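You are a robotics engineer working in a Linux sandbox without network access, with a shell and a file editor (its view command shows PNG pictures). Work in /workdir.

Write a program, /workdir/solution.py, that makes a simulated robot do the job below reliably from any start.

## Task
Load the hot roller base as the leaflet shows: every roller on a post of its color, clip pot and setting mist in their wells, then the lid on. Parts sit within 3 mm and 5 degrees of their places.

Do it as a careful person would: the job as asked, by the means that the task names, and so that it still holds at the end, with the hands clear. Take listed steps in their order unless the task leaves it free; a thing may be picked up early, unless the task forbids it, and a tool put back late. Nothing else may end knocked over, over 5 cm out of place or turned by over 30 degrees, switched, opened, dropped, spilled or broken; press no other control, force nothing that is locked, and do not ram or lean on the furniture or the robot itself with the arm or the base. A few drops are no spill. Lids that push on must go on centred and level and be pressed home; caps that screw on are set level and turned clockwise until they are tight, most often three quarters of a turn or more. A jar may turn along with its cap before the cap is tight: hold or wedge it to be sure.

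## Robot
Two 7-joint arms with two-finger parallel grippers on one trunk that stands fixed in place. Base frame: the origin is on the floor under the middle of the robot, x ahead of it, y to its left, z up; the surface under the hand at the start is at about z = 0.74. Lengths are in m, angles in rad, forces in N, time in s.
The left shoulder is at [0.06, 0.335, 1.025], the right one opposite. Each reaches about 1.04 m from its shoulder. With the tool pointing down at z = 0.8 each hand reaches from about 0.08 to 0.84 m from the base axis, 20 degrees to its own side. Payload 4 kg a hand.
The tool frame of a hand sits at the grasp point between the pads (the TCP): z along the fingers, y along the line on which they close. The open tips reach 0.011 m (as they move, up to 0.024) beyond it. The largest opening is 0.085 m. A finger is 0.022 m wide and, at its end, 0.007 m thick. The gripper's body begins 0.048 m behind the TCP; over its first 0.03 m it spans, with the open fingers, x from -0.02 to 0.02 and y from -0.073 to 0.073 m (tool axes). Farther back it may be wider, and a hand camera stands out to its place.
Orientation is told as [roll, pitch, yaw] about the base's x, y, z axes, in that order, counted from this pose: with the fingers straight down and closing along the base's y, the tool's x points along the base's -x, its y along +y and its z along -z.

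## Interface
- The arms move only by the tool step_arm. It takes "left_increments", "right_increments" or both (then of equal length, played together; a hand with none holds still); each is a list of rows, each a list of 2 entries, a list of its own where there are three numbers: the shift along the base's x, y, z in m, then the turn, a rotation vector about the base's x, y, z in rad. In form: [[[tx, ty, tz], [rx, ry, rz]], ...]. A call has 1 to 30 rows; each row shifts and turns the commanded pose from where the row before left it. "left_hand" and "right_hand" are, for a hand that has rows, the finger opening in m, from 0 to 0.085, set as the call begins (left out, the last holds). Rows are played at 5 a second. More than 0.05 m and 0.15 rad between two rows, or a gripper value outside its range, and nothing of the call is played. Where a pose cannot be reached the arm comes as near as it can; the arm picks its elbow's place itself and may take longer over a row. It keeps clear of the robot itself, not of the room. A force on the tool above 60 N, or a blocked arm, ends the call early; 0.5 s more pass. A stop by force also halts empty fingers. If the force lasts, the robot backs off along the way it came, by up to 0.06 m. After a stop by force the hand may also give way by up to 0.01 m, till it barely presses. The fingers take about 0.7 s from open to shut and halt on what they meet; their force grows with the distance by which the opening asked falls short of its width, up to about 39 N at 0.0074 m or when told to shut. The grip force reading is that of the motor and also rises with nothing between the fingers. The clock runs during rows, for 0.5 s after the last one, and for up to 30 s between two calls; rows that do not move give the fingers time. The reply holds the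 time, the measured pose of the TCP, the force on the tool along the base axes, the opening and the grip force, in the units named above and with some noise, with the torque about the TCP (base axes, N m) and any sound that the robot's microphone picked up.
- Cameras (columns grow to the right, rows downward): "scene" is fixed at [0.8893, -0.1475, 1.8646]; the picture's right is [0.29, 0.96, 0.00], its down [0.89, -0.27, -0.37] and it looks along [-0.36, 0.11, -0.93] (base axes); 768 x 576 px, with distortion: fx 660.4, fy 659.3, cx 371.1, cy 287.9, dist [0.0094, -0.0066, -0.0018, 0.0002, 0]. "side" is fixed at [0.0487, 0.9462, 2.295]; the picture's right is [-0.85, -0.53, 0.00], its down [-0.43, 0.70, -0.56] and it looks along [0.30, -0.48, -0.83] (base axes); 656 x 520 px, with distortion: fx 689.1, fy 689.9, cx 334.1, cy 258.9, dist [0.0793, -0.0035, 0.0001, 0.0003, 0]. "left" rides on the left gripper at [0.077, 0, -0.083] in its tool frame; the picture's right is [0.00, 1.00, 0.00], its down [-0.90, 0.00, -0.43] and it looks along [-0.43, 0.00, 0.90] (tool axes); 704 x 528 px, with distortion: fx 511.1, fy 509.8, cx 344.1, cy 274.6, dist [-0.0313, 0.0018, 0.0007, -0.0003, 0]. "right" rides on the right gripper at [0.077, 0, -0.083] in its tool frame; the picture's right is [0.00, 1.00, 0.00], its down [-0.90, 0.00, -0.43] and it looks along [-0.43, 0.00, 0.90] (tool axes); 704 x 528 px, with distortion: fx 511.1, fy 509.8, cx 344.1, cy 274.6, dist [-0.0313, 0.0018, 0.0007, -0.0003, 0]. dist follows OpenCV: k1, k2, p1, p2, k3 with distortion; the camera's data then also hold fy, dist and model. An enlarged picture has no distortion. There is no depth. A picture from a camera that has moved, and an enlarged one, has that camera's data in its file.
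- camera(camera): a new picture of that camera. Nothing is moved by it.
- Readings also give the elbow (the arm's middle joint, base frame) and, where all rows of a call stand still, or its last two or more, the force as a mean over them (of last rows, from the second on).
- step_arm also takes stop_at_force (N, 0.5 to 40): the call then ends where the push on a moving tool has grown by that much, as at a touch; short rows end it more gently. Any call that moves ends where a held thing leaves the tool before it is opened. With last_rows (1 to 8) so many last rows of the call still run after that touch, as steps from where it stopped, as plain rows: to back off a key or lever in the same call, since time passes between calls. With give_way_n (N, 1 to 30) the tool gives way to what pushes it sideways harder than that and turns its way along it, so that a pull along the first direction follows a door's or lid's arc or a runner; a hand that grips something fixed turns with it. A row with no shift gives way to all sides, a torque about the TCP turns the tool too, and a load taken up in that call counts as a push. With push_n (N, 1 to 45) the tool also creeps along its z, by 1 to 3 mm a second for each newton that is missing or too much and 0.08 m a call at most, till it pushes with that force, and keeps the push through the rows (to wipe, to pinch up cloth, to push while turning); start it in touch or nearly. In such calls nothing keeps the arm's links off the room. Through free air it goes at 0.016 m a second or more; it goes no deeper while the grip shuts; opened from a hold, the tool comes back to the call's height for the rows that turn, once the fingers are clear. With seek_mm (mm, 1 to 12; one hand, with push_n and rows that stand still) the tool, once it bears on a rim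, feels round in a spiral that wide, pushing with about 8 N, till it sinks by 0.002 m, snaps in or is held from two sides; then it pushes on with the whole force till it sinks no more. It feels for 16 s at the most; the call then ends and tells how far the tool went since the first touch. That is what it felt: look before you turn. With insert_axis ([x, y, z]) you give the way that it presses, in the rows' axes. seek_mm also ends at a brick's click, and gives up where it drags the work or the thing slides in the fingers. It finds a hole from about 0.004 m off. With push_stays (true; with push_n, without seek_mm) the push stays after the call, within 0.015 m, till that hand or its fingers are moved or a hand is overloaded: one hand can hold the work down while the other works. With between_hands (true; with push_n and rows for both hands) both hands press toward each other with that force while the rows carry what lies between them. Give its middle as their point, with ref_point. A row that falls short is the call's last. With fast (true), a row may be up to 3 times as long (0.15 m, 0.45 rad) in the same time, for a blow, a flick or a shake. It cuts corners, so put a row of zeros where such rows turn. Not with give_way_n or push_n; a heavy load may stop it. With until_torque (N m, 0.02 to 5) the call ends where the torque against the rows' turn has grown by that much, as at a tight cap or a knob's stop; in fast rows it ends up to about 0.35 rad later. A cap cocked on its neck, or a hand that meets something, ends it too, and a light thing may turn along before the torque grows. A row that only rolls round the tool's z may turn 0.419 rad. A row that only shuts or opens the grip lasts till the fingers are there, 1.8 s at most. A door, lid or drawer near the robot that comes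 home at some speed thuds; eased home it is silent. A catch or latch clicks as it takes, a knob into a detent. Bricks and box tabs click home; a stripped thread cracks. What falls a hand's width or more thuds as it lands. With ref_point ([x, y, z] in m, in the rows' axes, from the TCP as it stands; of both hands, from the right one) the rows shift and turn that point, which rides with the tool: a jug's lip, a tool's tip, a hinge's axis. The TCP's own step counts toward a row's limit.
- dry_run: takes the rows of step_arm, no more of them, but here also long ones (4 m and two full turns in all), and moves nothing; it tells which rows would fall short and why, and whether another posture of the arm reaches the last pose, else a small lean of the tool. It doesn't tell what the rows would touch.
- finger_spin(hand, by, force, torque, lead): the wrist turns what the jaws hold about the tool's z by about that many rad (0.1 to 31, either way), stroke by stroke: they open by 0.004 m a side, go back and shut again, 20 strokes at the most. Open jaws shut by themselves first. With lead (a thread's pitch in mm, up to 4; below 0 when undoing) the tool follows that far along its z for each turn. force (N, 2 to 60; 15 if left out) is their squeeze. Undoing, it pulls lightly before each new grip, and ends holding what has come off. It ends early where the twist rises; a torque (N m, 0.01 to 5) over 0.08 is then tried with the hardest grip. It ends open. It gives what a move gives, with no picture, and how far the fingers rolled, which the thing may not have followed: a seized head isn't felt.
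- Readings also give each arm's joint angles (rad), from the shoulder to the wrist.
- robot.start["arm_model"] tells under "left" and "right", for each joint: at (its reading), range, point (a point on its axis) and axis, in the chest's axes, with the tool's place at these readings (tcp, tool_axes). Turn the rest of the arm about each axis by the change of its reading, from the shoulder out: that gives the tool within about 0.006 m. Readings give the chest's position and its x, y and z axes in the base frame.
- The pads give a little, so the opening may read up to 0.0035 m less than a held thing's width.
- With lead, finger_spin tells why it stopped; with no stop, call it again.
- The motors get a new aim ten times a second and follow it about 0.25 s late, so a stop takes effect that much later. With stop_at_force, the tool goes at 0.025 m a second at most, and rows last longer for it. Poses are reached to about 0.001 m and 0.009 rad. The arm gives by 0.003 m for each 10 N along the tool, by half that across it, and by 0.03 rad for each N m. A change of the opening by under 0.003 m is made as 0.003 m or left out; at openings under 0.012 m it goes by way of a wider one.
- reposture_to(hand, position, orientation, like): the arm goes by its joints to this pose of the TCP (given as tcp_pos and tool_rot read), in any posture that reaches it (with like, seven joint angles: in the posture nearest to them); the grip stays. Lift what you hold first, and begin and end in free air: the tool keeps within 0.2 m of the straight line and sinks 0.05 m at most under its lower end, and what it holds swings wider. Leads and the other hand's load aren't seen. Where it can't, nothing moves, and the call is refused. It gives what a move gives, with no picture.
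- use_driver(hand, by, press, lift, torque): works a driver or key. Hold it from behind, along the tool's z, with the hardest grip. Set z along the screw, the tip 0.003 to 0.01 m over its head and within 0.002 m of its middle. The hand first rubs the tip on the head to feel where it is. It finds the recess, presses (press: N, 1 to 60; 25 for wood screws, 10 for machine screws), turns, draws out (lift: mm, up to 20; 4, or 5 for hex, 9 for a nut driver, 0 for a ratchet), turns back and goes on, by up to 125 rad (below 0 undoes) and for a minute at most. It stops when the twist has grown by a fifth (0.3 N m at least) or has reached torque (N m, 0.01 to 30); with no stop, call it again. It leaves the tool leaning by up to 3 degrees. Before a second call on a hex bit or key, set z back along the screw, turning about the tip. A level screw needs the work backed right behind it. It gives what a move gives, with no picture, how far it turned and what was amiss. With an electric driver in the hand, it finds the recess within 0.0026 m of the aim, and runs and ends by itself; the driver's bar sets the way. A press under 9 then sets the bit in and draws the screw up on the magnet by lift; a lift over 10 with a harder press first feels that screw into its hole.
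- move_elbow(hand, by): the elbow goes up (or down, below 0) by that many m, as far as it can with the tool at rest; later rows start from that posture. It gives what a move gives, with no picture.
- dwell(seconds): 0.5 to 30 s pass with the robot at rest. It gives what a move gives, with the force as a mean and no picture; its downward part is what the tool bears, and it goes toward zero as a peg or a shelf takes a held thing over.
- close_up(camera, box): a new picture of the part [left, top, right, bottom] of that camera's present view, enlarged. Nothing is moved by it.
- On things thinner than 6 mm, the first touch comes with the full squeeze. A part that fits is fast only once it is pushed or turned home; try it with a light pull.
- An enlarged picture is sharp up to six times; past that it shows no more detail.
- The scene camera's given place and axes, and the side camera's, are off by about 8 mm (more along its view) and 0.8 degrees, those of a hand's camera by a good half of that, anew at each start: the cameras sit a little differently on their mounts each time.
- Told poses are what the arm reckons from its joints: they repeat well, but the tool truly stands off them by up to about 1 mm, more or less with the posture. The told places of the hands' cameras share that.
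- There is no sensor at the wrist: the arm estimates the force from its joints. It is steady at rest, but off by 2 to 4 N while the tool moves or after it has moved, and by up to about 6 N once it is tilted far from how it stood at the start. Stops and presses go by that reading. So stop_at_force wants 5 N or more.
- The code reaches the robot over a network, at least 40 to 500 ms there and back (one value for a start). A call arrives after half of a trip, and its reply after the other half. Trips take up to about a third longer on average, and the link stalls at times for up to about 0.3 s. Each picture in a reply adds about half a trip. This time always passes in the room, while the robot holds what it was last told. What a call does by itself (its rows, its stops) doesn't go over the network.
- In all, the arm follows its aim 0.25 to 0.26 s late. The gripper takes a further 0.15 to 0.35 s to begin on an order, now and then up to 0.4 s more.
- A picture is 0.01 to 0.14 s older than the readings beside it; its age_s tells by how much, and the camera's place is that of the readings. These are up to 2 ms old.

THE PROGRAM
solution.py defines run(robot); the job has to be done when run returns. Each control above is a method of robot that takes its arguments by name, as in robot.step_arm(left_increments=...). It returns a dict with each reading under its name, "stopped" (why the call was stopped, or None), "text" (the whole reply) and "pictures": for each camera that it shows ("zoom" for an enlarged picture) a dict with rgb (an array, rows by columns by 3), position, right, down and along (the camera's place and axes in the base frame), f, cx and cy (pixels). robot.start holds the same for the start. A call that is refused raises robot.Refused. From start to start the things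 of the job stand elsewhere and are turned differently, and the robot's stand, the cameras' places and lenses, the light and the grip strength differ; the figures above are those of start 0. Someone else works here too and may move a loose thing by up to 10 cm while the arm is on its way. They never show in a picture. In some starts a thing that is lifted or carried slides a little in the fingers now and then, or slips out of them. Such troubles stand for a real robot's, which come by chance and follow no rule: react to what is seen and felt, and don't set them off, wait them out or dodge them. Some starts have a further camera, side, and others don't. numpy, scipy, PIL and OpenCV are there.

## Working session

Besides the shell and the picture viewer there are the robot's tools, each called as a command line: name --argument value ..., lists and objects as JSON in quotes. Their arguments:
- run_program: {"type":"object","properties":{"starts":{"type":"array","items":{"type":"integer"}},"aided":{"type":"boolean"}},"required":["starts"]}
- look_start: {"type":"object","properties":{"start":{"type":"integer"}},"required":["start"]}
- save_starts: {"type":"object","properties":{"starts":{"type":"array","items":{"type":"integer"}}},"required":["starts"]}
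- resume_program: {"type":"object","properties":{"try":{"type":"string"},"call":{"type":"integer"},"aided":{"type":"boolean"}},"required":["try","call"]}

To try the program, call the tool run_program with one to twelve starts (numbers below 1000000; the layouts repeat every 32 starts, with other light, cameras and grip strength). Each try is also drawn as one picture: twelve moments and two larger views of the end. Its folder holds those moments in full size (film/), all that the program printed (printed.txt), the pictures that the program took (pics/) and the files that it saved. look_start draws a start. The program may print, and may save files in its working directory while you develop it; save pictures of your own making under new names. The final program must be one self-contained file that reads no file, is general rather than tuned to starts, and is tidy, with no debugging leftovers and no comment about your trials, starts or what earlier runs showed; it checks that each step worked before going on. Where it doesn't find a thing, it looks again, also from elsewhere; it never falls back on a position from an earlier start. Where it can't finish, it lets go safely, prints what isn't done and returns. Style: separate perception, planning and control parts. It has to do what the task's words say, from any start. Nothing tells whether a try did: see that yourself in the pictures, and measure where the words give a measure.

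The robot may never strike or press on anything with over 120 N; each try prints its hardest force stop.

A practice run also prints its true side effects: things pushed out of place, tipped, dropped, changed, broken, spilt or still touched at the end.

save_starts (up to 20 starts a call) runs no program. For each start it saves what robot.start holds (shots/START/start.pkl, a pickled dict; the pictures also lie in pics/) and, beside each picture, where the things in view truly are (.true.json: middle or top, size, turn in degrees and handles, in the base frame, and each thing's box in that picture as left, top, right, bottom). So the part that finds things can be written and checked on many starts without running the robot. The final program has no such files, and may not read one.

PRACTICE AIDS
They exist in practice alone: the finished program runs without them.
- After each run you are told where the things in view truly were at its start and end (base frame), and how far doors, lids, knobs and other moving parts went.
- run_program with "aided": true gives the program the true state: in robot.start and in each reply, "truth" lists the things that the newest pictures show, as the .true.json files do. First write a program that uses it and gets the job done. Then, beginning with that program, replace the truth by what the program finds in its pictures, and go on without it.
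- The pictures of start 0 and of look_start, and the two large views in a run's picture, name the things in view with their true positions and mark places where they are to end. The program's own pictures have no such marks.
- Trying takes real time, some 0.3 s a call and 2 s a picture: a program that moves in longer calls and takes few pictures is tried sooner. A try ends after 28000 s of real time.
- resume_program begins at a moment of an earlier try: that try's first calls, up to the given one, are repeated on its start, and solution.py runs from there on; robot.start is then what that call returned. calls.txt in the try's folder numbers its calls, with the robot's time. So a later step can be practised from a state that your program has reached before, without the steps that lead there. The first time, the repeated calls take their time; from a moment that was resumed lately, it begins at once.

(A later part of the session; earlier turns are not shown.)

run_program --starts '[3,6,8,11,13,14]' --aided true

```text
start 3: the program ran to its end; ended at 73 s after 44 calls; force stops 0; side effects: none; picture: runs/006_start3/film.png
truly, at the start (base frame, m): hot roller base middle [0.585, 0.12, 0.787], turned -90.0 degrees; large hot roller middle [0.445, 0.378, 0.771], turned 172.0 degrees; large hot roller middle [0.584, 0.469, 0.775], turned 93.0 degrees; large hot roller middle [0.682, 0.317, 0.771], turned -163.0 degrees; large hot roller middle [0.587, 0.552, 0.775], turned -90.0 degrees; medium hot roller middle [0.487, 0.323, 0.771], turned -2.0 degrees; medium hot roller middle [0.528, 0.393, 0.775], turned 167.0 degrees; medium hot roller middle [0.447, 0.579, 0.771], turned 147.0 degrees; medium hot roller middle [0.587, 0.378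, 0.775], turned -90.0 degrees; small hot roller middle [0.452, 0.475, 0.771], turned -139.0 degrees; small hot roller middle [0.686, 0.424, 0.775], turned 84.0 degrees; small hot roller middle [0.526, 0.567, 0.775], turned 120.0 degrees; small hot roller middle [0.692, 0.368, 0.775], turned 8.0 degrees; clip pot middle [0.673, 0.559, 0.768], turned -172.0 degrees; setting mist middle [0.734, 0.451, 0.78], turned -173.0 degrees; roller set lid middle [0.572, -0.228, 0.794], turned 91.0 degrees
truly, at the end (base frame, m): hot roller base middle [0.585, 0.12, 0.787], turned -90.0 degrees; large hot roller middle [0.445, 0.378, 0.771], turned 172.0 degrees; large hot roller middle [0.584, 0.469, 0.775], turned 93.0 degrees; large hot roller middle [0.682, 0.317, 0.771], turned -163.0 degrees; large hot roller middle [0.587, 0.552, 0.775], turned -90.0 degrees; medium hot roller middle [0.487, 0.323, 0.771], turned -2.0 degrees; medium hot roller middle [0.528, 0.393, 0.775], turned 167.0 degrees; medium hot roller middle [0.447, 0.579, 0.771], turned 147.0 degrees; medium hot roller middle [0.587, 0.378, 0.775], turned -90.0 degrees; small hot roller middle [0.452, 0.475, 0.771], turned -139.0 degrees; small hot roller middle [0.686, 0.424, 0.775], turned 84.0 degrees; small hot roller middle [0.526, 0.567, 0.775], turned 120.0 degrees; small hot roller middle [0.692, 0.368, 0.775], turned 8.0 degrees; clip pot middle [0.673, 0.559, 0.768], turned -172.0 degrees; setting mist middle [0.734, 0.451, 0.78], turned -173.0 degrees; roller set lid middle [0.584, 0.12, 0.828], turned -90.0 degrees
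7   0.82  0.58  1.43 -0.09  1.07 -1.77] None []
right t=52.5 goal [ 0.5727 -0.2282  0.8534] -1.55 0.35 err mm [0.  0.  0.2] rot [ 0.    -0.002 -0.003] F [ 0.1  0.  -1.3] gap 0.0141 gf 44.1 q [ 0.7   0.82  0.58  1.43 -0.09  1.07 -1.77] None []
   truth [('hot rolle', [0.585, 0.12, 0.787], -90.0, 0), ('roller se', [0.573, -0.228, 0.794], 91.0, 0)]
right t=54.9 goal [ 0.572 -0.228  0.98 ] -1.55 0.35 err mm [-0.4 -0.9  0.7] rot [ 0.003  0.    -0.001] F [ 1.7  1.6 -3.1] gap 0.0141 gf 44.1 q [ 0.7   0.68  0.62  1.25 -0.03  1.38 -1.74] None []
   truth [('hot rolle', [0.585, 0.12, 0.787], -90.0, 0), ('roller se', [0.571, -0.228, 0.921], 91.0, 0)]
right t=60.7 goal [ 0.5  -0.2   0.98] 1.57 0.35 err mm [ 0.2 -0.2  0.6] rot [ 0.007 -0.008 -0.003] F [ 1.1 -0.1 -1.4] gap 0.0141 gf 43.7 q [-0.17  0.41 -0.31  1.65 -0.26  1.06  1.58] None []
right t=63.4 goal [0.585 0.12  0.98 ] 1.57 0.35 err mm [-0.9  1.4 -0.7] rot [-0.     0.008  0.007] F [ 1.2 -0.8 -2.4] gap 0.0141 gf 43.9 q [ 0.5   0.87 -0.23  0.81 -0.12  1.28  0.97] None []
   truth [('hot rolle', [0.585, 0.12, 0.787], -90.0, 0), ('roller se', [0.584, 0.121, 0.92], -90.0, 0)]
right t=65.4 goal [0.585 0.12  0.91 ] 1.57 0.35 err mm [-0.4 -0.7  0.4] rot [ 0.002 -0.005 -0.002] F [ 0.2  0.3 -2.2] gap 0.0141 gf 44.1 q [ 0.48  0.9  -0.24  0.98 -0.11  1.07  1.  ] None []
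   truth [('hot rolle', [0.585, 0.12, 0.787], -90.0, 0), ('roller se', [0.585, 0.119, 0.851], -90.0, 1)]
right t=67.4 goal [0.585 0.12  0.88 ] 1.57 0.35 err mm [1.4 0.5 7.6] rot [-0.002 -0.002 -0.002] F [-1.7 -1.1  7.8] gap 0.0141 gf 43.4 q [ 0.48  0.93 -0.24  0.99 -0.11  1.03  1.01] None []
   truth [('hot rolle', [0.585, 0.12, 0.787], -90.0, 0), ('roller se', [0.586, 0.12, 0.828], -90.0, 0)]
right t=69.9 goal [0.5864 0.1205 0.8876] 1.57 0.35 err mm [ 0.5 -0.2 -4.4] rot [-0.003 -0.     0.006] F [0.4 0.1 6.7] gap 0.0352 gf 0.0 q [ 0.48  0.94 -0.24  0.99 -0.1   1.04  1.02] None []
right t=71.3 goal [0.585 0.12  0.98 ] 1.57 0.35 err mm [-1.2  0.2 -2.6] rot [-0.     0.007 -0.003] F [-0.3  0.4  0.2] gap 0.0352 gf 0.0 q [ 0.49  0.86 -0.24  0.83 -0.1   1.26  0.96] None []
   truth [('hot rolle', [0.585, 0.12, 0.787], -90.0, 0), ('roller se', [0.584, 0.12, 0.828], -90.0, 0)]
right t=72.9 goal [0.585  0.0885 1.0793] 1.57 0.44 err mm [ 0.  -0.4 -0.7] rot [ 0.002 -0.006  0.002] F [0.5 0.2 1.5] gap 0.0352 gf 0.1 q [ 0.4   0.76 -0.29  0.75 -0.16  1.4   1.  ] None []
   truth [('hot rolle', [0.585, 0.12, 0.787], -90.0, 0), ('roller se', [0.584, 0.12, 0.828], -90.0, 0)]

start 6: the program ran to its end; ended at 70 s after 44 calls; force stops 0; side effects: none; picture: runs/006_start6/film.png
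truly, at the start (base frame, m): hot roller base middle [0.689, -0.057, 0.787], turned 76.0 degrees; large hot roller middle [0.687, 0.286, 0.775], turned -90.0 degrees; large hot roller middle [0.52, 0.368, 0.771], turned 66.0 degrees; large hot roller middle [0.739, 0.163, 0.771], turned -79.0 degrees; large hot roller middle [0.546, 0.285, 0.771], turned 118.0 degrees; medium hot roller middle [0.747, 0.344, 0.775], turned -90.0 degrees; medium hot roller middle [0.627, 0.228, 0.775], turned -90.0 degrees; medium hot roller middle [0.522, 0.208, 0.771], turned 39.0 degrees; medium hot roller middle [0.625, 0.383, 0.775], turned -117.0 degrees; small hot roller middle [0.642, 0.329, 0.775], turned 5.0 degrees; small hot roller middle [0.829, 0.162, 0.771], turned 8.0 degrees; small hot roller middle [0.679, 0.373, 0.775], turned -25.0 degrees; small hot roller middle [0.74, 0.256, 0.775], turned -81.0 degrees; clip pot middle [0.75, 0.411, 0.768], turned -54.0 degrees; setting mist middle [0.832, 0.303, 0.78], turned 36.0 degrees; roller set lid middle [0.644, -0.356, 0.794], turned 3.0 degrees
truly, at the end (base frame, m): hot roller base middle [0.689, -0.057, 0.787], turned 76.0 degrees; large hot roller middle [0.687, 0.286, 0.775], turned -90.0 degrees; large hot roller middle [0.52, 0.368, 0.771], turned 66.0 degrees; large hot roller middle [0.739, 0.163, 0.771], turned -79.0 degrees; large hot roller middle [0.546, 0.285, 0.771], turned 118.0 degrees; medium hot roller middle [0.747, 0.344, 0.775], turned -90.0 degrees; medium hot roller middle [0.627, 0.228, 0.775], turned -90.0 degrees; medium hot roller middle [0.522, 0.208, 0.771], turned 39.0 degrees; medium hot roller middle [0.625, 0.383, 0.775], turned -117.0 degrees; small hot roller middle [0.642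, 0.329, 0.775], turned 5.0 degrees; small hot roller middle [0.829, 0.162, 0.771], turned 8.0 degrees; small hot roller middle [0.679, 0.373, 0.775], turned -25.0 degrees; small hot roller middle [0.74, 0.256, 0.775], turned -81.0 degrees; clip pot middle [0.75, 0.411, 0.768], turned -54.0 degrees; setting mist middle [0.832, 0.303, 0.78], turned 36.0 degrees; roller set lid middle [0.687, -0.056, 0.828], turned 76.0 degrees
  1.68  0.22  0.47 -0.07] None []
right t=52.8 goal [ 0.6437 -0.3554  0.8529] 0.05 0.35 err mm [0.1 0.2 0.9] rot [0.002 0.005 0.004] F [-0.1  1.1  1.4] gap 0.014 gf 31.4 q [-0.21  0.66 -0.22  1.68  0.21  0.48 -0.06] None []
   truth [('hot rolle', [0.689, -0.057, 0.787], 76.0, 0), ('roller se', [0.644, -0.354, 0.794], 3.0, 0)]
right t=55.2 goal [ 0.644 -0.356  0.98 ] 0.05 0.35 err mm [ 0.1 -0.2 -0.5] rot [-0.003  0.002  0.002] F [ 0.5  1.4 -1.3] gap 0.014 gf 31.8 q [-0.25  0.5  -0.28  1.51  0.15  0.81 -0.  ] None []
   truth [('hot rolle', [0.689, -0.057, 0.787], 76.0, 0), ('roller se', [0.644, -0.355, 0.92], 3.0, 0)]
right t=58.1 goal [ 0.5  -0.2   0.98] 1.33 0.35 err mm [-0.2  0.1  0. ] rot [ 0.006  0.002 -0.002] F [ 0.4  0.2 -1.6] gap 0.014 gf 31.1 q [-0.54  0.48 -0.87  1.72  0.05  0.93  1.06] None []
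right t=60.1 goal [ 0.689 -0.057  0.98 ] 1.33 0.35 err mm [-0.6 -0.6 -1.8] rot [-0.001 -0.002 -0.001] F [ 0.5 -0.2 -1.6] gap 0.014 gf 32.0 q [ 0.05  0.92 -0.65  0.83  0.24  1.28  0.86] None []
   truth [('hot rolle', [0.689, -0.057, 0.787], 76.0, 0), ('roller se', [0.689, -0.057, 0.92], 76.0, 0)]
right t=62.1 goal [ 0.689 -0.057  0.91 ] 1.33 0.35 err mm [ 0.1 -0.1  0.8] rot [-0.001 -0.002 -0.003] F [ 0.3  0.8 -1.4] gap 0.014 gf 32.1 q [ 0.03  0.97 -0.63  0.96  0.25  1.11  0.87] None []
   truth [('hot rolle', [0.689, -0.057, 0.787], 76.0, 0), ('roller se', [0.689, -0.056, 0.851], 76.0, 0)]
right t=64.1 goal [ 0.689 -0.057  0.88 ] 1.33 0.35 err mm [ 0.9 -0.5  7.4] rot [-0.001 -0.002 -0.001] F [-0.9  1.   8.9] gap 0.014 gf 31.8 q [ 0.02  1.   -0.65  0.99  0.29  1.07  0.85] None []
   truth [('hot rolle', [0.689, -0.057, 0.787], 76.0, 0), ('roller se', [0.689, -0.057, 0.828], 76.0, 0)]
right t=66.5 goal [ 0.6899 -0.0575  0.8874] 1.33 0.35 err mm [-0.7  0.9 -4.9] rot [ 0.001 -0.002 -0.001] F [0.7 1.8 5.2] gap 0.0355 gf 0.1 q [ 0.02  1.   -0.65  1.    0.29  1.05  0.86] None []
right t=67.9 goal [ 0.689 -0.057  0.98 ] 1.33 0.35 err mm [-0.4 -0.4 -1.3] rot [-0.002  0.002  0.008] F [0.1 1.8 0.9] gap 0.0355 gf 0.0 q [ 0.05  0.93 -0.66  0.81  0.25  1.29  0.86] None []
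   truth [('hot rolle', [0.689, -0.057, 0.787], 76.0, 0), ('roller se', [0.687, -0.056, 0.828], 76.0, 0)]
right t=69.5 goal [ 0.6814 -0.0875  1.0793] 1.33 0.44 err mm [ 0.6  0.1 -0.4] rot [ 0.001  0.004 -0.005] F [1.6 1.4 1.8] gap 0.0355 gf 0.1 q [-0.03  0.84 -0.71  0.7   0.17  1.45  0.9 ] None []
   truth [('hot rolle', [0.689, -0.057, 0.787], 76.0, 0), ('roller se', [0.687, -0.056, 0.828], 76.0, 0)]

start 8: the program ran to its end; ended at 86 s after 44 calls; force stops 0; side effects: none; picture: runs/006_start8/film.png
truly, at the start (base frame, m): hot roller base middle [0.607, 0.179, 0.787], turned 174.0 degrees; large hot roller middle [0.687, 0.436, 0.775], turned -90.0 degrees; large hot roller middle [0.62, 0.501, 0.775], turned 16.0 degrees; large hot roller middle [0.748, 0.362, 0.775], turned 163.0 degrees; large hot roller middle [0.687, 0.552, 0.775], turned -90.0 degrees; medium hot roller middle [0.837, 0.452, 0.775], turned 177.0 degrees; medium hot roller middle [0.627, 0.378, 0.775], turned -90.0 degrees; medium hot roller middle [0.53, 0.353, 0.771], turned -47.0 degrees; medium hot roller middle [0.619, 0.436, 0.775], turned -173.0 degrees; small hot roller middle [0.541, 0.44, 0.771], turned -58.0 degrees; small hot roller middle [0.845, 0.314, 0.771], turned 123.0 degrees; small hot roller middle [0.543, 0.537, 0.771], turned -164.0 degrees; small hot roller middle [0.746, 0.541, 0.775], turned 142.0 degrees; clip pot middle [0.829, 0.524, 0.768], turned 125.0 degrees; setting mist middle [0.777, 0.419, 0.78], turned 55.0 degrees; roller set lid middle [0.693, -0.201, 0.794], turned 114.0 degrees
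truly, at the end (base frame, m): hot roller base middle [0.607, 0.179, 0.787], turned 174.0 degrees; large hot roller middle [0.687, 0.436, 0.775], turned -90.0 degrees; large hot roller middle [0.62, 0.501, 0.775], turned 16.0 degrees; large hot roller middle [0.748, 0.362, 0.775], turned 163.0 degrees; large hot roller middle [0.687, 0.552, 0.775], turned -90.0 degrees; medium hot roller middle [0.837, 0.452, 0.775], turned 177.0 degrees; medium hot roller middle [0.627, 0.378, 0.775], turned -90.0 degrees; medium hot roller middle [0.53, 0.353, 0.771], turned -47.0 degrees; medium hot roller middle [0.619, 0.436, 0.775], turned -173.0 degrees; small hot roller middle [0.541, 0.44, 0.771], turned -58.0 degrees; small hot roller middle [0.845, 0.314, 0.771], turned 123.0 degrees; small hot roller middle [0.543, 0.537, 0.771], turned -164.0 degrees; small hot roller middle [0.746, 0.541, 0.775], turned 142.0 degrees; clip pot middle [0.829, 0.524, 0.768], turned 125.0 degrees; setting mist middle [0.777, 0.419, 0.78], turned 55.0 degrees; roller set lid middle [0.607, 0.177, 0.828], turned 174.0 degrees
 1.04 -0.22  1.15 -1.33] None []
right t=61.5 goal [ 0.6931 -0.2012  0.8527] -1.15 0.35 err mm [ 0.  -0.2  0.2] rot [-0.001  0.002  0.005] F [ 1.3 -0.2  1.6] gap 0.0141 gf 29.9 q [ 0.63  1.01  0.65  1.04 -0.21  1.14 -1.32] None []
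   truth [('hot rolle', [0.607, 0.179, 0.787], 174.0, 0), ('roller se', [0.693, -0.201, 0.794], 114.0, 0)]
right t=64.7 goal [ 0.693 -0.201  0.98 ] -1.15 0.35 err mm [0.  0.1 0.5] rot [ 0.001 -0.002 -0.001] F [ 0.6 -0.3 -1.8] gap 0.0141 gf 29.6 q [ 0.6   0.9   0.67  0.82 -0.17  1.45 -1.31] None []
   truth [('hot rolle', [0.607, 0.179, 0.787], 174.0, 0), ('roller se', [0.693, -0.201, 0.921], 114.0, 0)]
right t=68.1 goal [ 0.5  -0.2   0.98] -0.1 0.35 err mm [-0.2  1.  -0.4] rot [-0.005 -0.003  0.   ] F [ 0.7  0.  -1.5] gap 0.0141 gf 29.6 q [ 0.8   0.24  0.48  1.91  0.07  0.71 -0.49] None []
right t=71.6 goal [0.607 0.179 0.98 ] -0.1 0.35 err mm [ 0.6 -0.8 -0.8] rot [ 0.004  0.002 -0.001] F [-1.4  0.  -0.9] gap 0.0141 gf 29.8 q [ 0.93  1.08  0.4   0.36 -0.09  1.51 -0.88] None []
   truth [('hot rolle', [0.607, 0.179, 0.787], 174.0, 0), ('roller se', [0.607, 0.178, 0.921], 174.0, 0)]
right t=74.4 goal [0.607 0.179 0.91 ] -0.1 0.35 err mm [-0.6 -0.1  0.7] rot [ 0.004 -0.    -0.001] F [-0.3  0.5 -2.9] gap 0.0141 gf 29.8 q [ 0.97  1.07  0.4   0.6  -0.08  1.28 -0.9 ] None []
   truth [('hot rolle', [0.607, 0.179, 0.787], 174.0, 0), ('roller se', [0.606, 0.179, 0.852], 174.0, 0)]
right t=77.2 goal [0.607 0.179 0.88 ] -0.1 0.35 err mm [0.4 1.3 6.7] rot [-0.002 -0.002  0.001] F [-1.5 -0.9  7.6] gap 0.0141 gf 29.7 q [ 0.97  1.09  0.39  0.64 -0.07  1.23 -0.91] None []
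   truth [('hot rolle', [0.607, 0.179, 0.787], 174.0, 0), ('roller se', [0.607, 0.18, 0.828], 174.0, 0)]
right t=80.4 goal [0.6074 0.1803 0.8867] -0.1 0.35 err mm [ 0.4 -0.1 -3.6] rot [ 0.002 -0.003  0.001] F [0.3 0.6 5.4] gap 0.0356 gf 0.0 q [ 0.98  1.09  0.39  0.65 -0.07  1.21 -0.91] None []
right t=82.9 goal [0.607 0.179 0.98 ] -0.1 0.35 err mm [-0.8 -0.8 -3.8] rot [-0.005  0.006  0.002] F [-2.   0.4  1.1] gap 0.0356 gf 0.0 q [ 0.92  1.09  0.39  0.35 -0.08  1.52 -0.88] None []
   truth [('hot rolle', [0.607, 0.179, 0.787], 174.0, 0), ('roller se', [0.607, 0.177, 0.828], 174.0, 0)]
right t=85.2 goal [0.5757 0.1823 1.0793] -0.1 0.44 err mm [-0.8  0.6  0.4] rot [ 0.003  0.    -0.004] F [-1.7 -0.5  2.1] gap 0.0356 gf 0.1 q [ 0.97  1.03  0.42  0.15 -0.02  1.72 -0.91] None []
   truth [('hot rolle', [0.607, 0.179, 0.787], 174.0, 0), ('roller se', [0.607, 0.177, 0.828], 174.0, 0)]

start 11: the program ran to its end; ended at 67 s after 44 calls; force stops 0; side effects: none; picture: runs/006_start11/film.png
truly, at the start (base frame, m): hot roller base middle [0.519, 0.098, 0.787], turned -133.0 degrees; large hot roller middle [0.519, 0.383, 0.775], turned -84.0 degrees; large hot roller middle [0.527, 0.444, 0.775], turned -90.0 degrees; large hot roller middle [0.647, 0.328, 0.775], turned -90.0 degrees; large hot roller middle [0.467, 0.493, 0.771], turned 92.0 degrees; medium hot roller middle [0.657, 0.385, 0.775], turned -105.0 degrees; medium hot roller middle [0.527, 0.328, 0.775], turned -90.0 degrees; medium hot roller middle [0.527, 0.502, 0.775], turned -90.0 degrees; medium hot roller middle [0.581, 0.363, 0.775], turned -9.0 degrees; small hot roller middle [0.446, 0.423, 0.771], turned -175.0 degrees; small hot roller middle [0.644, 0.479, 0.775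], turned -93.0 degrees; small hot roller middle [0.443, 0.314, 0.771], turned 171.0 degrees; small hot roller middle [0.741, 0.499, 0.775], turned -123.0 degrees; clip pot middle [0.732, 0.43, 0.768], turned -96.0 degrees; setting mist middle [0.739, 0.342, 0.78], turned -33.0 degrees; roller set lid middle [0.535, -0.274, 0.794], turned -72.0 degrees
truly, at the end (base frame, m): hot roller base middle [0.519, 0.098, 0.787], turned -133.0 degrees; large hot roller middle [0.519, 0.383, 0.775], turned -84.0 degrees; large hot roller middle [0.527, 0.444, 0.775], turned -90.0 degrees; large hot roller middle [0.647, 0.328, 0.775], turned -90.0 degrees; large hot roller middle [0.467, 0.493, 0.771], turned 92.0 degrees; medium hot roller middle [0.657, 0.385, 0.775], turned -105.0 degrees; medium hot roller middle [0.527, 0.328, 0.775], turned -90.0 degrees; medium hot roller middle [0.527, 0.502, 0.775], turned -90.0 degrees; medium hot roller middle [0.581, 0.363, 0.775], turned -9.0 degrees; small hot roller middle [0.446, 0.423, 0.771], turned -175.0 degrees; small hot roller middle [0.644, 0.479, 0.775], turned -93.0 degrees; small hot roller middle [0.443, 0.314, 0.771], turned 171.0 degrees; small hot roller middle [0.741, 0.499, 0.775], turned -123.0 degrees; clip pot middle [0.732, 0.43, 0.768], turned -96.0 degrees; setting mist middle [0.739, 0.342, 0.78], turned -33.0 degrees; roller set lid middle [0.521, 0.098, 0.828], turned 47.0 degrees
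68  1.75 -0.09  0.78 -1.41] None []
right t=49.0 goal [ 0.5349 -0.2744  0.8529] -1.26 0.35 err mm [0.1 0.2 0.2] rot [ 0.002 -0.001  0.004] F [ 0.6 -3.2  0.5] gap 0.014 gf 33.7 q [ 0.77  0.7   0.68  1.75 -0.09  0.78 -1.41] None []
   truth [('hot rolle', [0.519, 0.098, 0.787], -133.0, 0), ('roller se', [0.535, -0.274, 0.794], -72.0, 0)]
right t=51.3 goal [ 0.535 -0.274  0.98 ] -1.26 0.35 err mm [ 0.3 -0.1  0. ] rot [-0.001  0.002 -0.006] F [-0.3 -3.5 -2.8] gap 0.014 gf 34.1 q [ 0.82  0.52  0.75  1.57 -0.    1.12 -1.41] None []
   truth [('hot rolle', [0.519, 0.098, 0.787], -133.0, 0), ('roller se', [0.535, -0.274, 0.921], -72.0, 0)]
right t=55.4 goal [ 0.5  -0.2   0.98] 0.82 0.35 err mm [ 0.2 -0.2 -0.4] rot [ 0.004 -0.003  0.003] F [ 1.2 -2.3 -0.9] gap 0.014 gf 33.9 q [ 0.2   0.24  0.08  1.87 -0.35  0.78  0.92] None []
right t=57.8 goal [0.519 0.098 0.98 ] 0.82 0.35 err mm [-0.7  0.  -0.8] rot [ 0.003 -0.003  0.001] F [ 0.3 -2.5 -1.3] gap 0.014 gf 33.5 q [ 0.8   0.56  0.12  1.36 -0.13  0.87  0.18] None []
   truth [('hot rolle', [0.519, 0.098, 0.787], -133.0, 0), ('roller se', [0.519, 0.097, 0.92], 47.0, 0)]
right t=59.8 goal [0.519 0.098 0.91 ] 0.82 0.35 err mm [ 0.4 -0.3  0.5] rot [-0.005 -0.001  0.004] F [ 0.  -1.5 -0.6] gap 0.014 gf 33.9 q [ 0.8   0.64  0.1   1.46 -0.14  0.7   0.19] None []
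   truth [('hot rolle', [0.519, 0.098, 0.787], -133.0, 0), ('roller se', [0.52, 0.097, 0.852], 47.0, 0)]
right t=61.7 goal [0.519 0.098 0.88 ] 0.82 0.35 err mm [1.4 0.7 7.3] rot [ 0.003  0.003 -0.007] F [-0.2 -2.5  8.2] gap 0.014 gf 34.1 q [ 0.8   0.67  0.11  1.49 -0.18  0.64  0.21] None []
   truth [('hot rolle', [0.519, 0.098, 0.787], -133.0, 0), ('roller se', [0.52, 0.098, 0.828], 47.0, 0)]
right t=64.0 goal [0.5204 0.0987 0.8873] 0.82 0.35 err mm [-1.5  1.2 -3.9] rot [ 0.006 -0.003  0.002] F [-0.5 -0.8  5.8] gap 0.0356 gf 0.7 q [ 0.8   0.68  0.1   1.5  -0.18  0.62  0.22] None []
right t=65.5 goal [0.519 0.098 0.98 ] 0.82 0.35 err mm [ 0.  -1.6 -2.3] rot [-0.006  0.008  0.004] F [ 0.  -1.6  1.9] gap 0.0356 gf 0.1 q [ 0.8   0.57  0.13  1.35 -0.14  0.89  0.18] None []
   truth [('hot rolle', [0.519, 0.098, 0.787], -133.0, 0), ('roller se', [0.521, 0.098, 0.828], 47.0, 0)]
right t=67.0 goal [0.4975 0.075  1.0793] 0.82 0.44 err mm [ 0.5  0.  -0.4] rot [-0.003 -0.002 -0.003] F [ 0.8 -1.6  1.8] gap 0.0356 gf 0.1 q [ 0.81  0.38  0.13  1.37 -0.11  0.96  0.16] None []
   truth [('hot rolle', [0.519, 0.098, 0.787], -133.0, 0), ('roller se', [0.521, 0.098, 0.828], 47.0, 0)]

start 13: the program ran to its end; ended at 63 s after 44 calls; force stops 0; side effects: none; picture: runs/006_start13/film.png
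truly, at the start (base frame, m): hot roller base middle [0.599, -0.143, 0.787], turned -172.0 degrees; large hot roller middle [0.523, 0.299, 0.771], turned 87.0 degrees; large hot roller middle [0.661, 0.34, 0.775], turned -96.0 degrees; large hot roller middle [0.747, 0.228, 0.775], turned -90.0 degrees; large hot roller middle [0.626, 0.403, 0.775], turned 122.0 degrees; medium hot roller middle [0.719, 0.353, 0.775], turned 153.0 degrees; medium hot roller middle [0.524, 0.236, 0.771], turned -40.0 degrees; medium hot roller middle [0.547, 0.402, 0.771], turned -167.0 degrees; medium hot roller middle [0.634, 0.232, 0.775], turned 37.0 degrees; small hot roller middle [0.627, 0.286, 0.775], turned -90.0 degrees; small hot roller middle [0.747, 0.402, 0.775], turned -90.0 degrees; small hot roller middle [0.557, 0.352, 0.771], turned 173.0 degrees; small hot roller middle [0.723, 0.287, 0.775], turned -19.0 degrees; clip pot middle [0.813, 0.365, 0.768], turned -90.0 degrees; setting mist middle [0.764, 0.161, 0.776], turned 10.0 degrees; roller set lid middle [0.708, -0.42, 0.794], turned -9.0 degrees
truly, at the end (base frame, m): hot roller base middle [0.599, -0.143, 0.787], turned -172.0 degrees; large hot roller middle [0.523, 0.299, 0.771], turned 87.0 degrees; large hot roller middle [0.661, 0.34, 0.775], turned -96.0 degrees; large hot roller middle [0.747, 0.228, 0.775], turned -90.0 degrees; large hot roller middle [0.626, 0.403, 0.775], turned 122.0 degrees; medium hot roller middle [0.719, 0.353, 0.775], turned 153.0 degrees; medium hot roller middle [0.524, 0.236, 0.771], turned -40.0 degrees; medium hot roller middle [0.547, 0.402, 0.771], turned -167.0 degrees; medium hot roller middle [0.634, 0.232, 0.775], turned 37.0 degrees; small hot roller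 middle [0.627, 0.286, 0.775], turned -90.0 degrees; small hot roller middle [0.747, 0.402, 0.775], turned -90.0 degrees; small hot roller middle [0.557, 0.352, 0.771], turned 173.0 degrees; small hot roller middle [0.723, 0.287, 0.775], turned -19.0 degrees; clip pot middle [0.813, 0.365, 0.768], turned -90.0 degrees; setting mist middle [0.764, 0.161, 0.776], turned 10.0 degrees; roller set lid middle [0.711, -0.419, 0.794], turned -9.0 degrees
ne []
   truth [('hot rolle', [0.599, -0.143, 0.787], -172.0, 0), ('roller se', [0.708, -0.42, 0.794], -9.0, 0)]
right t=51.0 goal [ 0.708 -0.42   0.98 ] -0.16 0.35 err mm [  0.1  -0.3 -56.4] rot [-0.004  0.004 -0.007] F [2.3 0.2 0.8] gap 0.0 gf 30.9 q [-0.37  0.74 -0.45  1.32  0.45  0.83 -0.34] stopped in row 4 (right hand): the held thing left the tool; the commanded pose is now the measured one ['stopped in row 4 (right hand): the held thing left the tool; the commanded pose is now the measured one']
   truth [('hot rolle', [0.599, -0.143, 0.787], -172.0, 0), ('roller se', [0.711, -0.419, 0.794], -9.0, 0)]
right t=53.4 goal [ 0.5  -0.2   0.98] 0.14 0.35 err mm [-0.4 -0.3  0.5] rot [-0.002  0.003  0.001] F [ 2.5 -1.6 -1.2] gap 0.0 gf 31.2 q [-0.16  0.26 -0.6   1.9   0.37  0.72 -0.5 ] None []
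right t=54.7 goal [ 0.599 -0.143  0.98 ] 0.14 0.35 err mm [ 0.7  0.5 -0.5] rot [ 0.004 -0.002 -0.001] F [ 2.1 -2.2 -0.8] gap 0.0 gf 31.2 q [ 0.02  0.51 -0.55  1.55  0.5   0.86 -0.6 ] None []
   truth [('hot rolle', [0.599, -0.143, 0.787], -172.0, 0), ('roller se', [0.711, -0.419, 0.794], -9.0, 0)]
right t=56.6 goal [ 0.599 -0.143  0.91 ] 0.14 0.35 err mm [ 0.2 -0.5 -0.5] rot [-0.003 -0.002 -0.001] F [ 2.3  0.7 -0.6] gap 0.0 gf 31.0 q [ 0.06  0.59 -0.49  1.66  0.61  0.69 -0.72] None []
   truth [('hot rolle', [0.599, -0.143, 0.787], -172.0, 0), ('roller se', [0.711, -0.419, 0.794], -9.0, 0)]
right t=58.4 goal [ 0.599 -0.143  0.88 ] 0.14 0.35 err mm [-0.6  0.3  0.3] rot [-0.003 -0.002 -0.001] F [ 2.1 -3.3 -1. ] gap 0.0 gf 30.9 q [ 0.09  0.63 -0.45  1.7   0.65  0.61 -0.77] None []
   truth [('hot rolle', [0.599, -0.143, 0.787], -172.0, 0), ('roller se', [0.711, -0.419, 0.794], -9.0, 0)]
right t=60.2 goal [ 0.5984 -0.1427  0.8803] 0.14 0.35 err mm [-0.1 -0.1  0.9] rot [ 0.001  0.007 -0.001] F [ 2.2 -0.7 -1.6] gap 0.0348 gf 0.0 q [ 0.08  0.63 -0.46  1.69  0.64  0.62 -0.75] None []
right t=61.6 goal [ 0.599 -0.143  0.98 ] 0.14 0.35 err mm [-0.1 -0.4  0.1] rot [ 0.002 -0.004 -0.002] F [ 2.1 -2.  -1.8] gap 0.0348 gf 0.0 q [ 0.01  0.51 -0.56  1.55  0.5   0.86 -0.6 ] None []
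   truth [('hot rolle', [0.599, -0.143, 0.787], -172.0, 0), ('roller se', [0.711, -0.419, 0.794], -9.0, 0)]
right t=63.0 goal [ 0.5678 -0.1474  1.0793] 0.14 0.44 err mm [0.4 1.  0.1] rot [ 0.001 -0.004  0.005] F [ 2.6 -1.   0.4] gap 0.0348 gf 0.1 q [-0.06  0.32 -0.64  1.53  0.42  0.97 -0.55] None []
   truth [('hot rolle', [0.599, -0.143, 0.787], -172.0, 0), ('roller se', [0.711, -0.419, 0.794], -9.0, 0)]

start 14: the program ran to its end; ended at 68 s after 44 calls; force stops 0; side effects: none; picture: runs/006_start14/film.png
truly, at the start (base frame, m): hot roller base middle [0.606, 0.002, 0.787], turned 23.0 degrees; large hot roller middle [0.687, 0.286, 0.775], turned -90.0 degrees; large hot roller middle [0.534, 0.432, 0.771], turned -51.0 degrees; large hot roller middle [0.818, 0.231, 0.775], turned -34.0 degrees; large hot roller middle [0.687, 0.402, 0.775], turned -90.0 degrees; medium hot roller middle [0.747, 0.344, 0.775], turned -90.0 degrees; medium hot roller middle [0.629, 0.25, 0.775], turned -152.0 degrees; medium hot roller middle [0.629, 0.411, 0.775], turned -1.0 degrees; medium hot roller middle [0.525, 0.231, 0.771], turned -4.0 degrees; small hot roller middle [0.576, 0.226, 0.771], turned 54.0 degrees; small hot roller middle [0.695, 0.341, 0.775], turned 136.0 degrees; small hot roller middle [0.523, 0.292, 0.771], turned 180.0 degrees; small hot roller middle [0.697, 0.229, 0.775], turned -77.0 degrees; clip pot middle [0.823, 0.407, 0.768], turned -150.0 degrees; setting mist middle [0.793, 0.305, 0.78], turned 2.0 degrees; roller set lid middle [0.72, -0.36, 0.794], turned -152.0 degrees
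truly, at the end (base frame, m): hot roller base middle [0.606, 0.002, 0.787], turned 23.0 degrees; large hot roller middle [0.687, 0.286, 0.775], turned -90.0 degrees; large hot roller middle [0.534, 0.432, 0.771], turned -51.0 degrees; large hot roller middle [0.818, 0.231, 0.775], turned -34.0 degrees; large hot roller middle [0.687, 0.402, 0.775], turned -90.0 degrees; medium hot roller middle [0.747, 0.344, 0.775], turned -90.0 degrees; medium hot roller middle [0.629, 0.25, 0.775], turned -152.0 degrees; medium hot roller middle [0.629, 0.411, 0.775], turned -1.0 degrees; medium hot roller middle [0.525, 0.231, 0.771], turned -4.0 degrees; small hot roller middle [0.576, 0.226, 0.771], turned 54.0 degrees; small hot roller middle [0.695, 0.341, 0.775], turned 136.0 degrees; small hot roller middle [0.523, 0.292, 0.771], turned 180.0 degrees; small hot roller middle [0.697, 0.229, 0.775], turned -77.0 degrees; clip pot middle [0.823, 0.407, 0.768], turned -150.0 degrees; setting mist middle [0.793, 0.305, 0.78], turned 2.0 degrees; roller set lid middle [0.609, 0.001, 0.828], turned -157.0 degrees
 [-0.27  0.84 -0.25  1.31 -0.02  0.73  0.64] None []
right t=51.2 goal [ 0.7194 -0.3606  0.8528] 0.49 0.34 err mm [0.1 0.1 0.4] rot [ 0.003 -0.001 -0.002] F [ 2.9 -0.4 -0.2] gap 0.014 gf 37.2 q [-0.27  0.84 -0.25  1.31 -0.02  0.72  0.63] None []
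   truth [('hot rolle', [0.606, 0.002, 0.787], 23.0, 0), ('roller se', [0.72, -0.36, 0.794], -152.0, 0)]
right t=53.7 goal [ 0.72 -0.36  0.98] 0.49 0.35 err mm [0.2 0.  0.2] rot [-0.007  0.002  0.001] F [ 2.1 -1.4 -0.4] gap 0.014 gf 36.9 q [-0.26  0.71 -0.25  1.12 -0.03  1.03  0.59] None []
   truth [('hot rolle', [0.606, 0.002, 0.787], 23.0, 0), ('roller se', [0.721, -0.36, 0.921], -152.0, 0)]
right t=56.1 goal [ 0.5  -0.2   0.98] 0.4 0.35 err mm [-0.5  0.3 -0.4] rot [-0.002 -0.007  0.001] F [ 1.7 -3.  -1.5] gap 0.014 gf 36.5 q [ 0.04  0.22 -0.25  1.92  0.02  0.66  0.11] None []
right t=58.2 goal [0.606 0.002 0.98 ] 0.4 0.35 err mm [1.  0.7 0.4] rot [ 0.005 -0.003  0.002] F [ 0.  -2.1 -2.1] gap 0.014 gf 36.5 q [ 0.48  0.61 -0.17  1.3   0.21  0.9  -0.3 ] None []
   truth [('hot rolle', [0.606, 0.002, 0.787], 23.0, 0), ('roller se', [0.608, 0.003, 0.921], -157.0, 0)]
right t=60.3 goal [0.606 0.002 0.91 ] 0.4 0.35 err mm [ 0.1 -0.5  0. ] rot [ 0.001  0.004 -0.004] F [ 0.5 -2.4 -1.7] gap 0.014 gf 36.8 q [ 0.49  0.68 -0.14  1.41  0.23  0.73 -0.34] None []
   truth [('hot rolle', [0.606, 0.002, 0.787], 23.0, 0), ('roller se', [0.607, 0.002, 0.851], -157.0, 0)]
right t=62.4 goal [0.606 0.002 0.88 ] 0.4 0.35 err mm [ 0.4 -0.3  7.1] rot [0.002 0.001 0.002] F [-0.5 -3.2  7. ] gap 0.014 gf 37.0 q [ 0.49  0.7  -0.14  1.44  0.24  0.67 -0.34] None []
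   truth [('hot rolle', [0.606, 0.002, 0.787], 23.0, 0), ('roller se', [0.607, 0.002, 0.828], -157.0, 0)]
right t=64.9 goal [0.6064 0.0017 0.8871] 0.4 0.35 err mm [-0.2  1.9 -3.9] rot [-0.002 -0.001 -0.005] F [ 1.5 -1.   4.1] gap 0.0356 gf 1.0 q [ 0.5   0.71 -0.13  1.44  0.24  0.66 -0.35] None []
right t=66.4 goal [0.606 0.002 0.98 ] 0.4 0.35 err mm [-1.  -1.6 -2.4] rot [-0.002 -0.001  0.004] F [-0.1 -0.8  0.1] gap 0.0356 gf 0.1 q [ 0.48  0.61 -0.17  1.31  0.2   0.9  -0.29] None []
   truth [('hot rolle', [0.606, 0.002, 0.787], 23.0, 0), ('roller se', [0.609, 0.001, 0.828], -157.0, 0)]
right t=68.1 goal [ 0.577  -0.0103  1.0793] 0.4 0.44 err mm [-0.3 -0.5 -0.4] rot [-0.001  0.001 -0.004] F [ 0.4 -0.8  0.5] gap 0.0356 gf 0.0 q [ 0.48  0.42 -0.17  1.31  0.2   0.99 -0.3 ] None []
   truth [('hot rolle', [0.606, 0.002, 0.787], 23.0, 0), ('roller se', [0.609, 0.001, 0.828], -157.0, 0)]
```

```bash
cd /workdir; for R in $(ls -d runs/* | tail -6); do echo $R; tail -18 $R/printed.txt | sed 's/ q \[[^]]*\]//' | cut -c1-200 | grep -v "gf 0\.[0-9] None" ; done
```

```text
runs/006_start11
right t=49.0 goal [ 0.5349 -0.2744  0.8529] -1.26 0.35 err mm [0.1 0.2 0.2] rot [ 0.002 -0.001  0.004] F [ 0.6 -3.2  0.5] gap 0.014 gf 33.7 None []
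   truth [('hot rolle', [0.519, 0.098, 0.787], -133.0, 0), ('roller se', [0.535, -0.274, 0.794], -72.0, 0)]
right t=51.3 goal [ 0.535 -0.274  0.98 ] -1.26 0.35 err mm [ 0.3 -0.1  0. ] rot [-0.001  0.002 -0.006] F [-0.3 -3.5 -2.8] gap 0.014 gf 34.1 None []
   truth [('hot rolle', [0.519, 0.098, 0.787], -133.0, 0), ('roller se', [0.535, -0.274, 0.921], -72.0, 0)]
right t=55.4 goal [ 0.5  -0.2   0.98] 0.82 0.35 err mm [ 0.2 -0.2 -0.4] rot [ 0.004 -0.003  0.003] F [ 1.2 -2.3 -0.9] gap 0.014 gf 33.9 None []
right t=57.8 goal [0.519 0.098 0.98 ] 0.82 0.35 err mm [-0.7  0.  -0.8] rot [ 0.003 -0.003  0.001] F [ 0.3 -2.5 -1.3] gap 0.014 gf 33.5 None []
   truth [('hot rolle', [0.519, 0.098, 0.787], -133.0, 0), ('roller se', [0.519, 0.097, 0.92], 47.0, 0)]
right t=59.8 goal [0.519 0.098 0.91 ] 0.82 0.35 err mm [ 0.4 -0.3  0.5] rot [-0.005 -0.001  0.004] F [ 0.  -1.5 -0.6] gap 0.014 gf 33.9 None []
   truth [('hot rolle', [0.519, 0.098, 0.787], -133.0, 0), ('roller se', [0.52, 0.097, 0.852], 47.0, 0)]
right t=61.7 goal [0.519 0.098 0.88 ] 0.82 0.35 err mm [1.4 0.7 7.3] rot [ 0.003  0.003 -0.007] F [-0.2 -2.5  8.2] gap 0.014 gf 34.1 None []
   truth [('hot rolle', [0.519, 0.098, 0.787], -133.0, 0), ('roller se', [0.52, 0.098, 0.828], 47.0, 0)]
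   truth [('hot rolle', [0.519, 0.098, 0.787], -133.0, 0), ('roller se', [0.521, 0.098, 0.828], 47.0, 0)]
   truth [('hot rolle', [0.519, 0.098, 0.787], -133.0, 0), ('roller se', [0.521, 0.098, 0.828], 47.0, 0)]
runs/006_start13
right t=49.7 goal [ 0.7081 -0.4197  0.8528] -0.16 0.35 err mm [ 0.1  0.  -0.1] rot [ 0.001 -0.003  0.002] F [ 2.9 -0.2  1.5] gap 0.0141 gf 38.7 None []
   truth [('hot rolle', [0.599, -0.143, 0.787], -172.0, 0), ('roller se', [0.708, -0.42, 0.794], -9.0, 0)]
right t=51.0 goal [ 0.708 -0.42   0.98 ] -0.16 0.35 err mm [  0.1  -0.3 -56.4] rot [-0.004  0.004 -0.007] F [2.3 0.2 0.8] gap 0.0 gf 30.9 stopped in row 4 (right hand): the held thing left the tool; t
   truth [('hot rolle', [0.599, -0.143, 0.787], -172.0, 0), ('roller se', [0.711, -0.419, 0.794], -9.0, 0)]
right t=53.4 goal [ 0.5  -0.2   0.98] 0.14 0.35 err mm [-0.4 -0.3  0.5] rot [-0.002  0.003  0.001] F [ 2.5 -1.6 -1.2] gap 0.0 gf 31.2 None []
right t=54.7 goal [ 0.599 -0.143  0.98 ] 0.14 0.35 err mm [ 0.7  0.5 -0.5] rot [ 0.004 -0.002 -0.001] F [ 2.1 -2.2 -0.8] gap 0.0 gf 31.2 None []
   truth [('hot rolle', [0.599, -0.143, 0.787], -172.0, 0), ('roller se', [0.711, -0.419, 0.794], -9.0, 0)]
right t=56.6 goal [ 0.599 -0.143  0.91 ] 0.14 0.35 err mm [ 0.2 -0.5 -0.5] rot [-0.003 -0.002 -0.001] F [ 2.3  0.7 -0.6] gap 0.0 gf 31.0 None []
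   truth [('hot rolle', [0.599, -0.143, 0.787], -172.0, 0), ('roller se', [0.711, -0.419, 0.794], -9.0, 0)]
right t=58.4 goal [ 0.599 -0.143  0.88 ] 0.14 0.35 err mm [-0.6  0.3  0.3] rot [-0.003 -0.002 -0.001] F [ 2.1 -3.3 -1. ] gap 0.0 gf 30.9 None []
   truth [('hot rolle', [0.599, -0.143, 0.787], -172.0, 0), ('roller se', [0.711, -0.419, 0.794], -9.0, 0)]
   truth [('hot rolle', [0.599, -0.143, 0.787], -172.0, 0), ('roller se', [0.711, -0.419, 0.794], -9.0, 0)]
   truth [('hot rolle', [0.599, -0.143, 0.787], -172.0, 0), ('roller se', [0.711, -0.419, 0.794], -9.0, 0)]
runs/006_start14
right t=51.2 goal [ 0.7194 -0.3606  0.8528] 0.49 0.34 err mm [0.1 0.1 0.4] rot [ 0.003 -0.001 -0.002] F [ 2.9 -0.4 -0.2] gap 0.014 gf 37.2 None []
   truth [('hot rolle', [0.606, 0.002, 0.787], 23.0, 0), ('roller se', [0.72, -0.36, 0.794], -152.0, 0)]
right t=53.7 goal [ 0.72 -0.36  0.98] 0.49 0.35 err mm [0.2 0.  0.2] rot [-0.007  0.002  0.001] F [ 2.1 -1.4 -0.4] gap 0.014 gf 36.9 None []
   truth [('hot rolle', [0.606, 0.002, 0.787], 23.0, 0), ('roller se', [0.721, -0.36, 0.921], -152.0, 0)]
right t=56.1 goal [ 0.5  -0.2   0.98] 0.4 0.35 err mm [-0.5  0.3 -0.4] rot [-0.002 -0.007  0.001] F [ 1.7 -3.  -1.5] gap 0.014 gf 36.5 None []
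right t=58.2 goal [0.606 0.002 0.98 ] 0.4 0.35 err mm [1.  0.7 0.4] rot [ 0.005 -0.003  0.002] F [ 0.  -2.1 -2.1] gap 0.014 gf 36.5 None []
   truth [('hot rolle', [0.606, 0.002, 0.787], 23.0, 0), ('roller se', [0.608, 0.003, 0.921], -157.0, 0)]
right t=60.3 goal [0.606 0.002 0.91 ] 0.4 0.35 err mm [ 0.1 -0.5  0. ] rot [ 0.001  0.004 -0.004] F [ 0.5 -2.4 -1.7] gap 0.014 gf 36.8 None []
   truth [('hot rolle', [0.606, 0.002, 0.787], 23.0, 0), ('roller se', [0.607, 0.002, 0.851], -157.0, 0)]
right t=62.4 goal [0.606 0.002 0.88 ] 0.4 0.35 err mm [ 0.4 -0.3  7.1] rot [0.002 0.001 0.002] F [-0.5 -3.2  7. ] gap 0.014 gf 37.0 None []
   truth [('hot rolle', [0.606, 0.002, 0.787], 23.0, 0), ('roller se', [0.607, 0.002, 0.828], -157.0, 0)]
right t=64.9 goal [0.6064 0.0017 0.8871] 0.4 0.35 err mm [-0.2  1.9 -3.9] rot [-0.002 -0.001 -0.005] F [ 1.5 -1.   4.1] gap 0.0356 gf 1.0 None []
   truth [('hot rolle', [0.606, 0.002, 0.787], 23.0, 0), ('roller se', [0.609, 0.001, 0.828], -157.0, 0)]
   truth [('hot rolle', [0.606, 0.002, 0.787], 23.0, 0), ('roller se', [0.609, 0.001, 0.828], -157.0, 0)]
runs/006_start3
right t=52.5 goal [ 0.5727 -0.2282  0.8534] -1.55 0.35 err mm [0.  0.  0.2] rot [ 0.    -0.002 -0.003] F [ 0.1  0.  -1.3] gap 0.0141 gf 44.1 None []
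   truth [('hot rolle', [0.585, 0.12, 0.787], -90.0, 0), ('roller se', [0.573, -0.228, 0.794], 91.0, 0)]
right t=54.9 goal [ 0.572 -0.228  0.98 ] -1.55 0.35 err mm [-0.4 -0.9  0.7] rot [ 0.003  0.    -0.001] F [ 1.7  1.6 -3.1] gap 0.0141 gf 44.1 None []
   truth [('hot rolle', [0.585, 0.12, 0.787], -90.0, 0), ('roller se', [0.571, -0.228, 0.921], 91.0, 0)]
right t=60.7 goal [ 0.5  -0.2   0.98] 1.57 0.35 err mm [ 0.2 -0.2  0.6] rot [ 0.007 -0.008 -0.003] F [ 1.1 -0.1 -1.4] gap 0.0141 gf 43.7 None []
right t=63.4 goal [0.585 0.12  0.98 ] 1.57 0.35 err mm [-0.9  1.4 -0.7] rot [-0.     0.008  0.007] F [ 1.2 -0.8 -2.4] gap 0.0141 gf 43.9 None []
   truth [('hot rolle', [0.585, 0.12, 0.787], -90.0, 0), ('roller se', [0.584, 0.121, 0.92], -90.0, 0)]
right t=65.4 goal [0.585 0.12  0.91 ] 1.57 0.35 err mm [-0.4 -0.7  0.4] rot [ 0.002 -0.005 -0.002] F [ 0.2  0.3 -2.2] gap 0.0141 gf 44.1 None []
   truth [('hot rolle', [0.585, 0.12, 0.787], -90.0, 0), ('roller se', [0.585, 0.119, 0.851], -90.0, 1)]
right t=67.4 goal [0.585 0.12  0.88 ] 1.57 0.35 err mm [1.4 0.5 7.6] rot [-0.002 -0.002 -0.002] F [-1.7 -1.1  7.8] gap 0.0141 gf 43.4 None []
   truth [('hot rolle', [0.585, 0.12, 0.787], -90.0, 0), ('roller se', [0.586, 0.12, 0.828], -90.0, 0)]
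   truth [('hot rolle', [0.585, 0.12, 0.787], -90.0, 0), ('roller se', [0.584, 0.12, 0.828], -90.0, 0)]
   truth [('hot rolle', [0.585, 0.12, 0.787], -90.0, 0), ('roller se', [0.584, 0.12, 0.828], -90.0, 0)]
runs/006_start6
right t=52.8 goal [ 0.6437 -0.3554  0.8529] 0.05 0.35 err mm [0.1 0.2 0.9] rot [0.002 0.005 0.004] F [-0.1  1.1  1.4] gap 0.014 gf 31.4 None []
   truth [('hot rolle', [0.689, -0.057, 0.787], 76.0, 0), ('roller se', [0.644, -0.354, 0.794], 3.0, 0)]
right t=55.2 goal [ 0.644 -0.356  0.98 ] 0.05 0.35 err mm [ 0.1 -0.2 -0.5] rot [-0.003  0.002  0.002] F [ 0.5  1.4 -1.3] gap 0.014 gf 31.8 None []
   truth [('hot rolle', [0.689, -0.057, 0.787], 76.0, 0), ('roller se', [0.644, -0.355, 0.92], 3.0, 0)]
right t=58.1 goal [ 0.5  -0.2   0.98] 1.33 0.35 err mm [-0.2  0.1  0. ] rot [ 0.006  0.002 -0.002] F [ 0.4  0.2 -1.6] gap 0.014 gf 31.1 None []
right t=60.1 goal [ 0.689 -0.057  0.98 ] 1.33 0.35 err mm [-0.6 -0.6 -1.8] rot [-0.001 -0.002 -0.001] F [ 0.5 -0.2 -1.6] gap 0.014 gf 32.0 None []
   truth [('hot rolle', [0.689, -0.057, 0.787], 76.0, 0), ('roller se', [0.689, -0.057, 0.92], 76.0, 0)]
right t=62.1 goal [ 0.689 -0.057  0.91 ] 1.33 0.35 err mm [ 0.1 -0.1  0.8] rot [-0.001 -0.002 -0.003] F [ 0.3  0.8 -1.4] gap 0.014 gf 32.1 None []
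   truth [('hot rolle', [0.689, -0.057, 0.787], 76.0, 0), ('roller se', [0.689, -0.056, 0.851], 76.0, 0)]
right t=64.1 goal [ 0.689 -0.057  0.88 ] 1.33 0.35 err mm [ 0.9 -0.5  7.4] rot [-0.001 -0.002 -0.001] F [-0.9  1.   8.9] gap 0.014 gf 31.8 None []
   truth [('hot rolle', [0.689, -0.057, 0.787], 76.0, 0), ('roller se', [0.689, -0.057, 0.828], 76.0, 0)]
   truth [('hot rolle', [0.689, -0.057, 0.787], 76.0, 0), ('roller se', [0.687, -0.056, 0.828], 76.0, 0)]
   truth [('hot rolle', [0.689, -0.057, 0.787], 76.0, 0), ('roller se', [0.687, -0.056, 0.828], 76.0, 0)]
runs/006_start8
right t=61.5 goal [ 0.6931 -0.2012  0.8527] -1.15 0.35 err mm [ 0.  -0.2  0.2] rot [-0.001  0.002  0.005] F [ 1.3 -0.2  1.6] gap 0.0141 gf 29.9 None []
   truth [('hot rolle', [0.607, 0.179, 0.787], 174.0, 0), ('roller se', [0.693, -0.201, 0.794], 114.0, 0)]
right t=64.7 goal [ 0.693 -0.201  0.98 ] -1.15 0.35 err mm [0.  0.1 0.5] rot [ 0.001 -0.002 -0.001] F [ 0.6 -0.3 -1.8] gap 0.0141 gf 29.6 None []
   truth [('hot rolle', [0.607, 0.179, 0.787], 174.0, 0), ('roller se', [0.693, -0.201, 0.921], 114.0, 0)]
right t=68.1 goal [ 0.5  -0.2   0.98] -0.1 0.35 err mm [-0.2  1.  -0.4] rot [-0.005 -0.003  0.   ] F [ 0.7  0.  -1.5] gap 0.0141 gf 29.6 None []
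right t=71.6 goal [0.607 0.179 0.98 ] -0.1 0.35 err mm [ 0.6 -0.8 -0.8] rot [ 0.004  0.002 -0.001] F [-1.4  0.  -0.9] gap 0.0141 gf 29.8 None []
   truth [('hot rolle', [0.607, 0.179, 0.787], 174.0, 0), ('roller se', [0.607, 0.178, 0.921], 174.0, 0)]
right t=74.4 goal [0.607 0.179 0.91 ] -0.1 0.35 err mm [-0.6 -0.1  0.7] rot [ 0.004 -0.    -0.001] F [-0.3  0.5 -2.9] gap 0.0141 gf 29.8 None []
   truth [('hot rolle', [0.607, 0.179, 0.787], 174.0, 0), ('roller se', [0.606, 0.179, 0.852], 174.0, 0)]
right t=77.2 goal [0.607 0.179 0.88 ] -0.1 0.35 err mm [0.4 1.3 6.7] rot [-0.002 -0.002  0.001] F [-1.5 -0.9  7.6] gap 0.0141 gf 29.7 None []
   truth [('hot rolle', [0.607, 0.179, 0.787], 174.0, 0), ('roller se', [0.607, 0.18, 0.828], 174.0, 0)]
   truth [('hot rolle', [0.607, 0.179, 0.787], 174.0, 0), ('roller se', [0.607, 0.177, 0.828], 174.0, 0)]
   truth [('hot rolle', [0.607, 0.179, 0.787], 174.0, 0), ('roller se', [0.607, 0.177, 0.828], 174.0, 0)]
```

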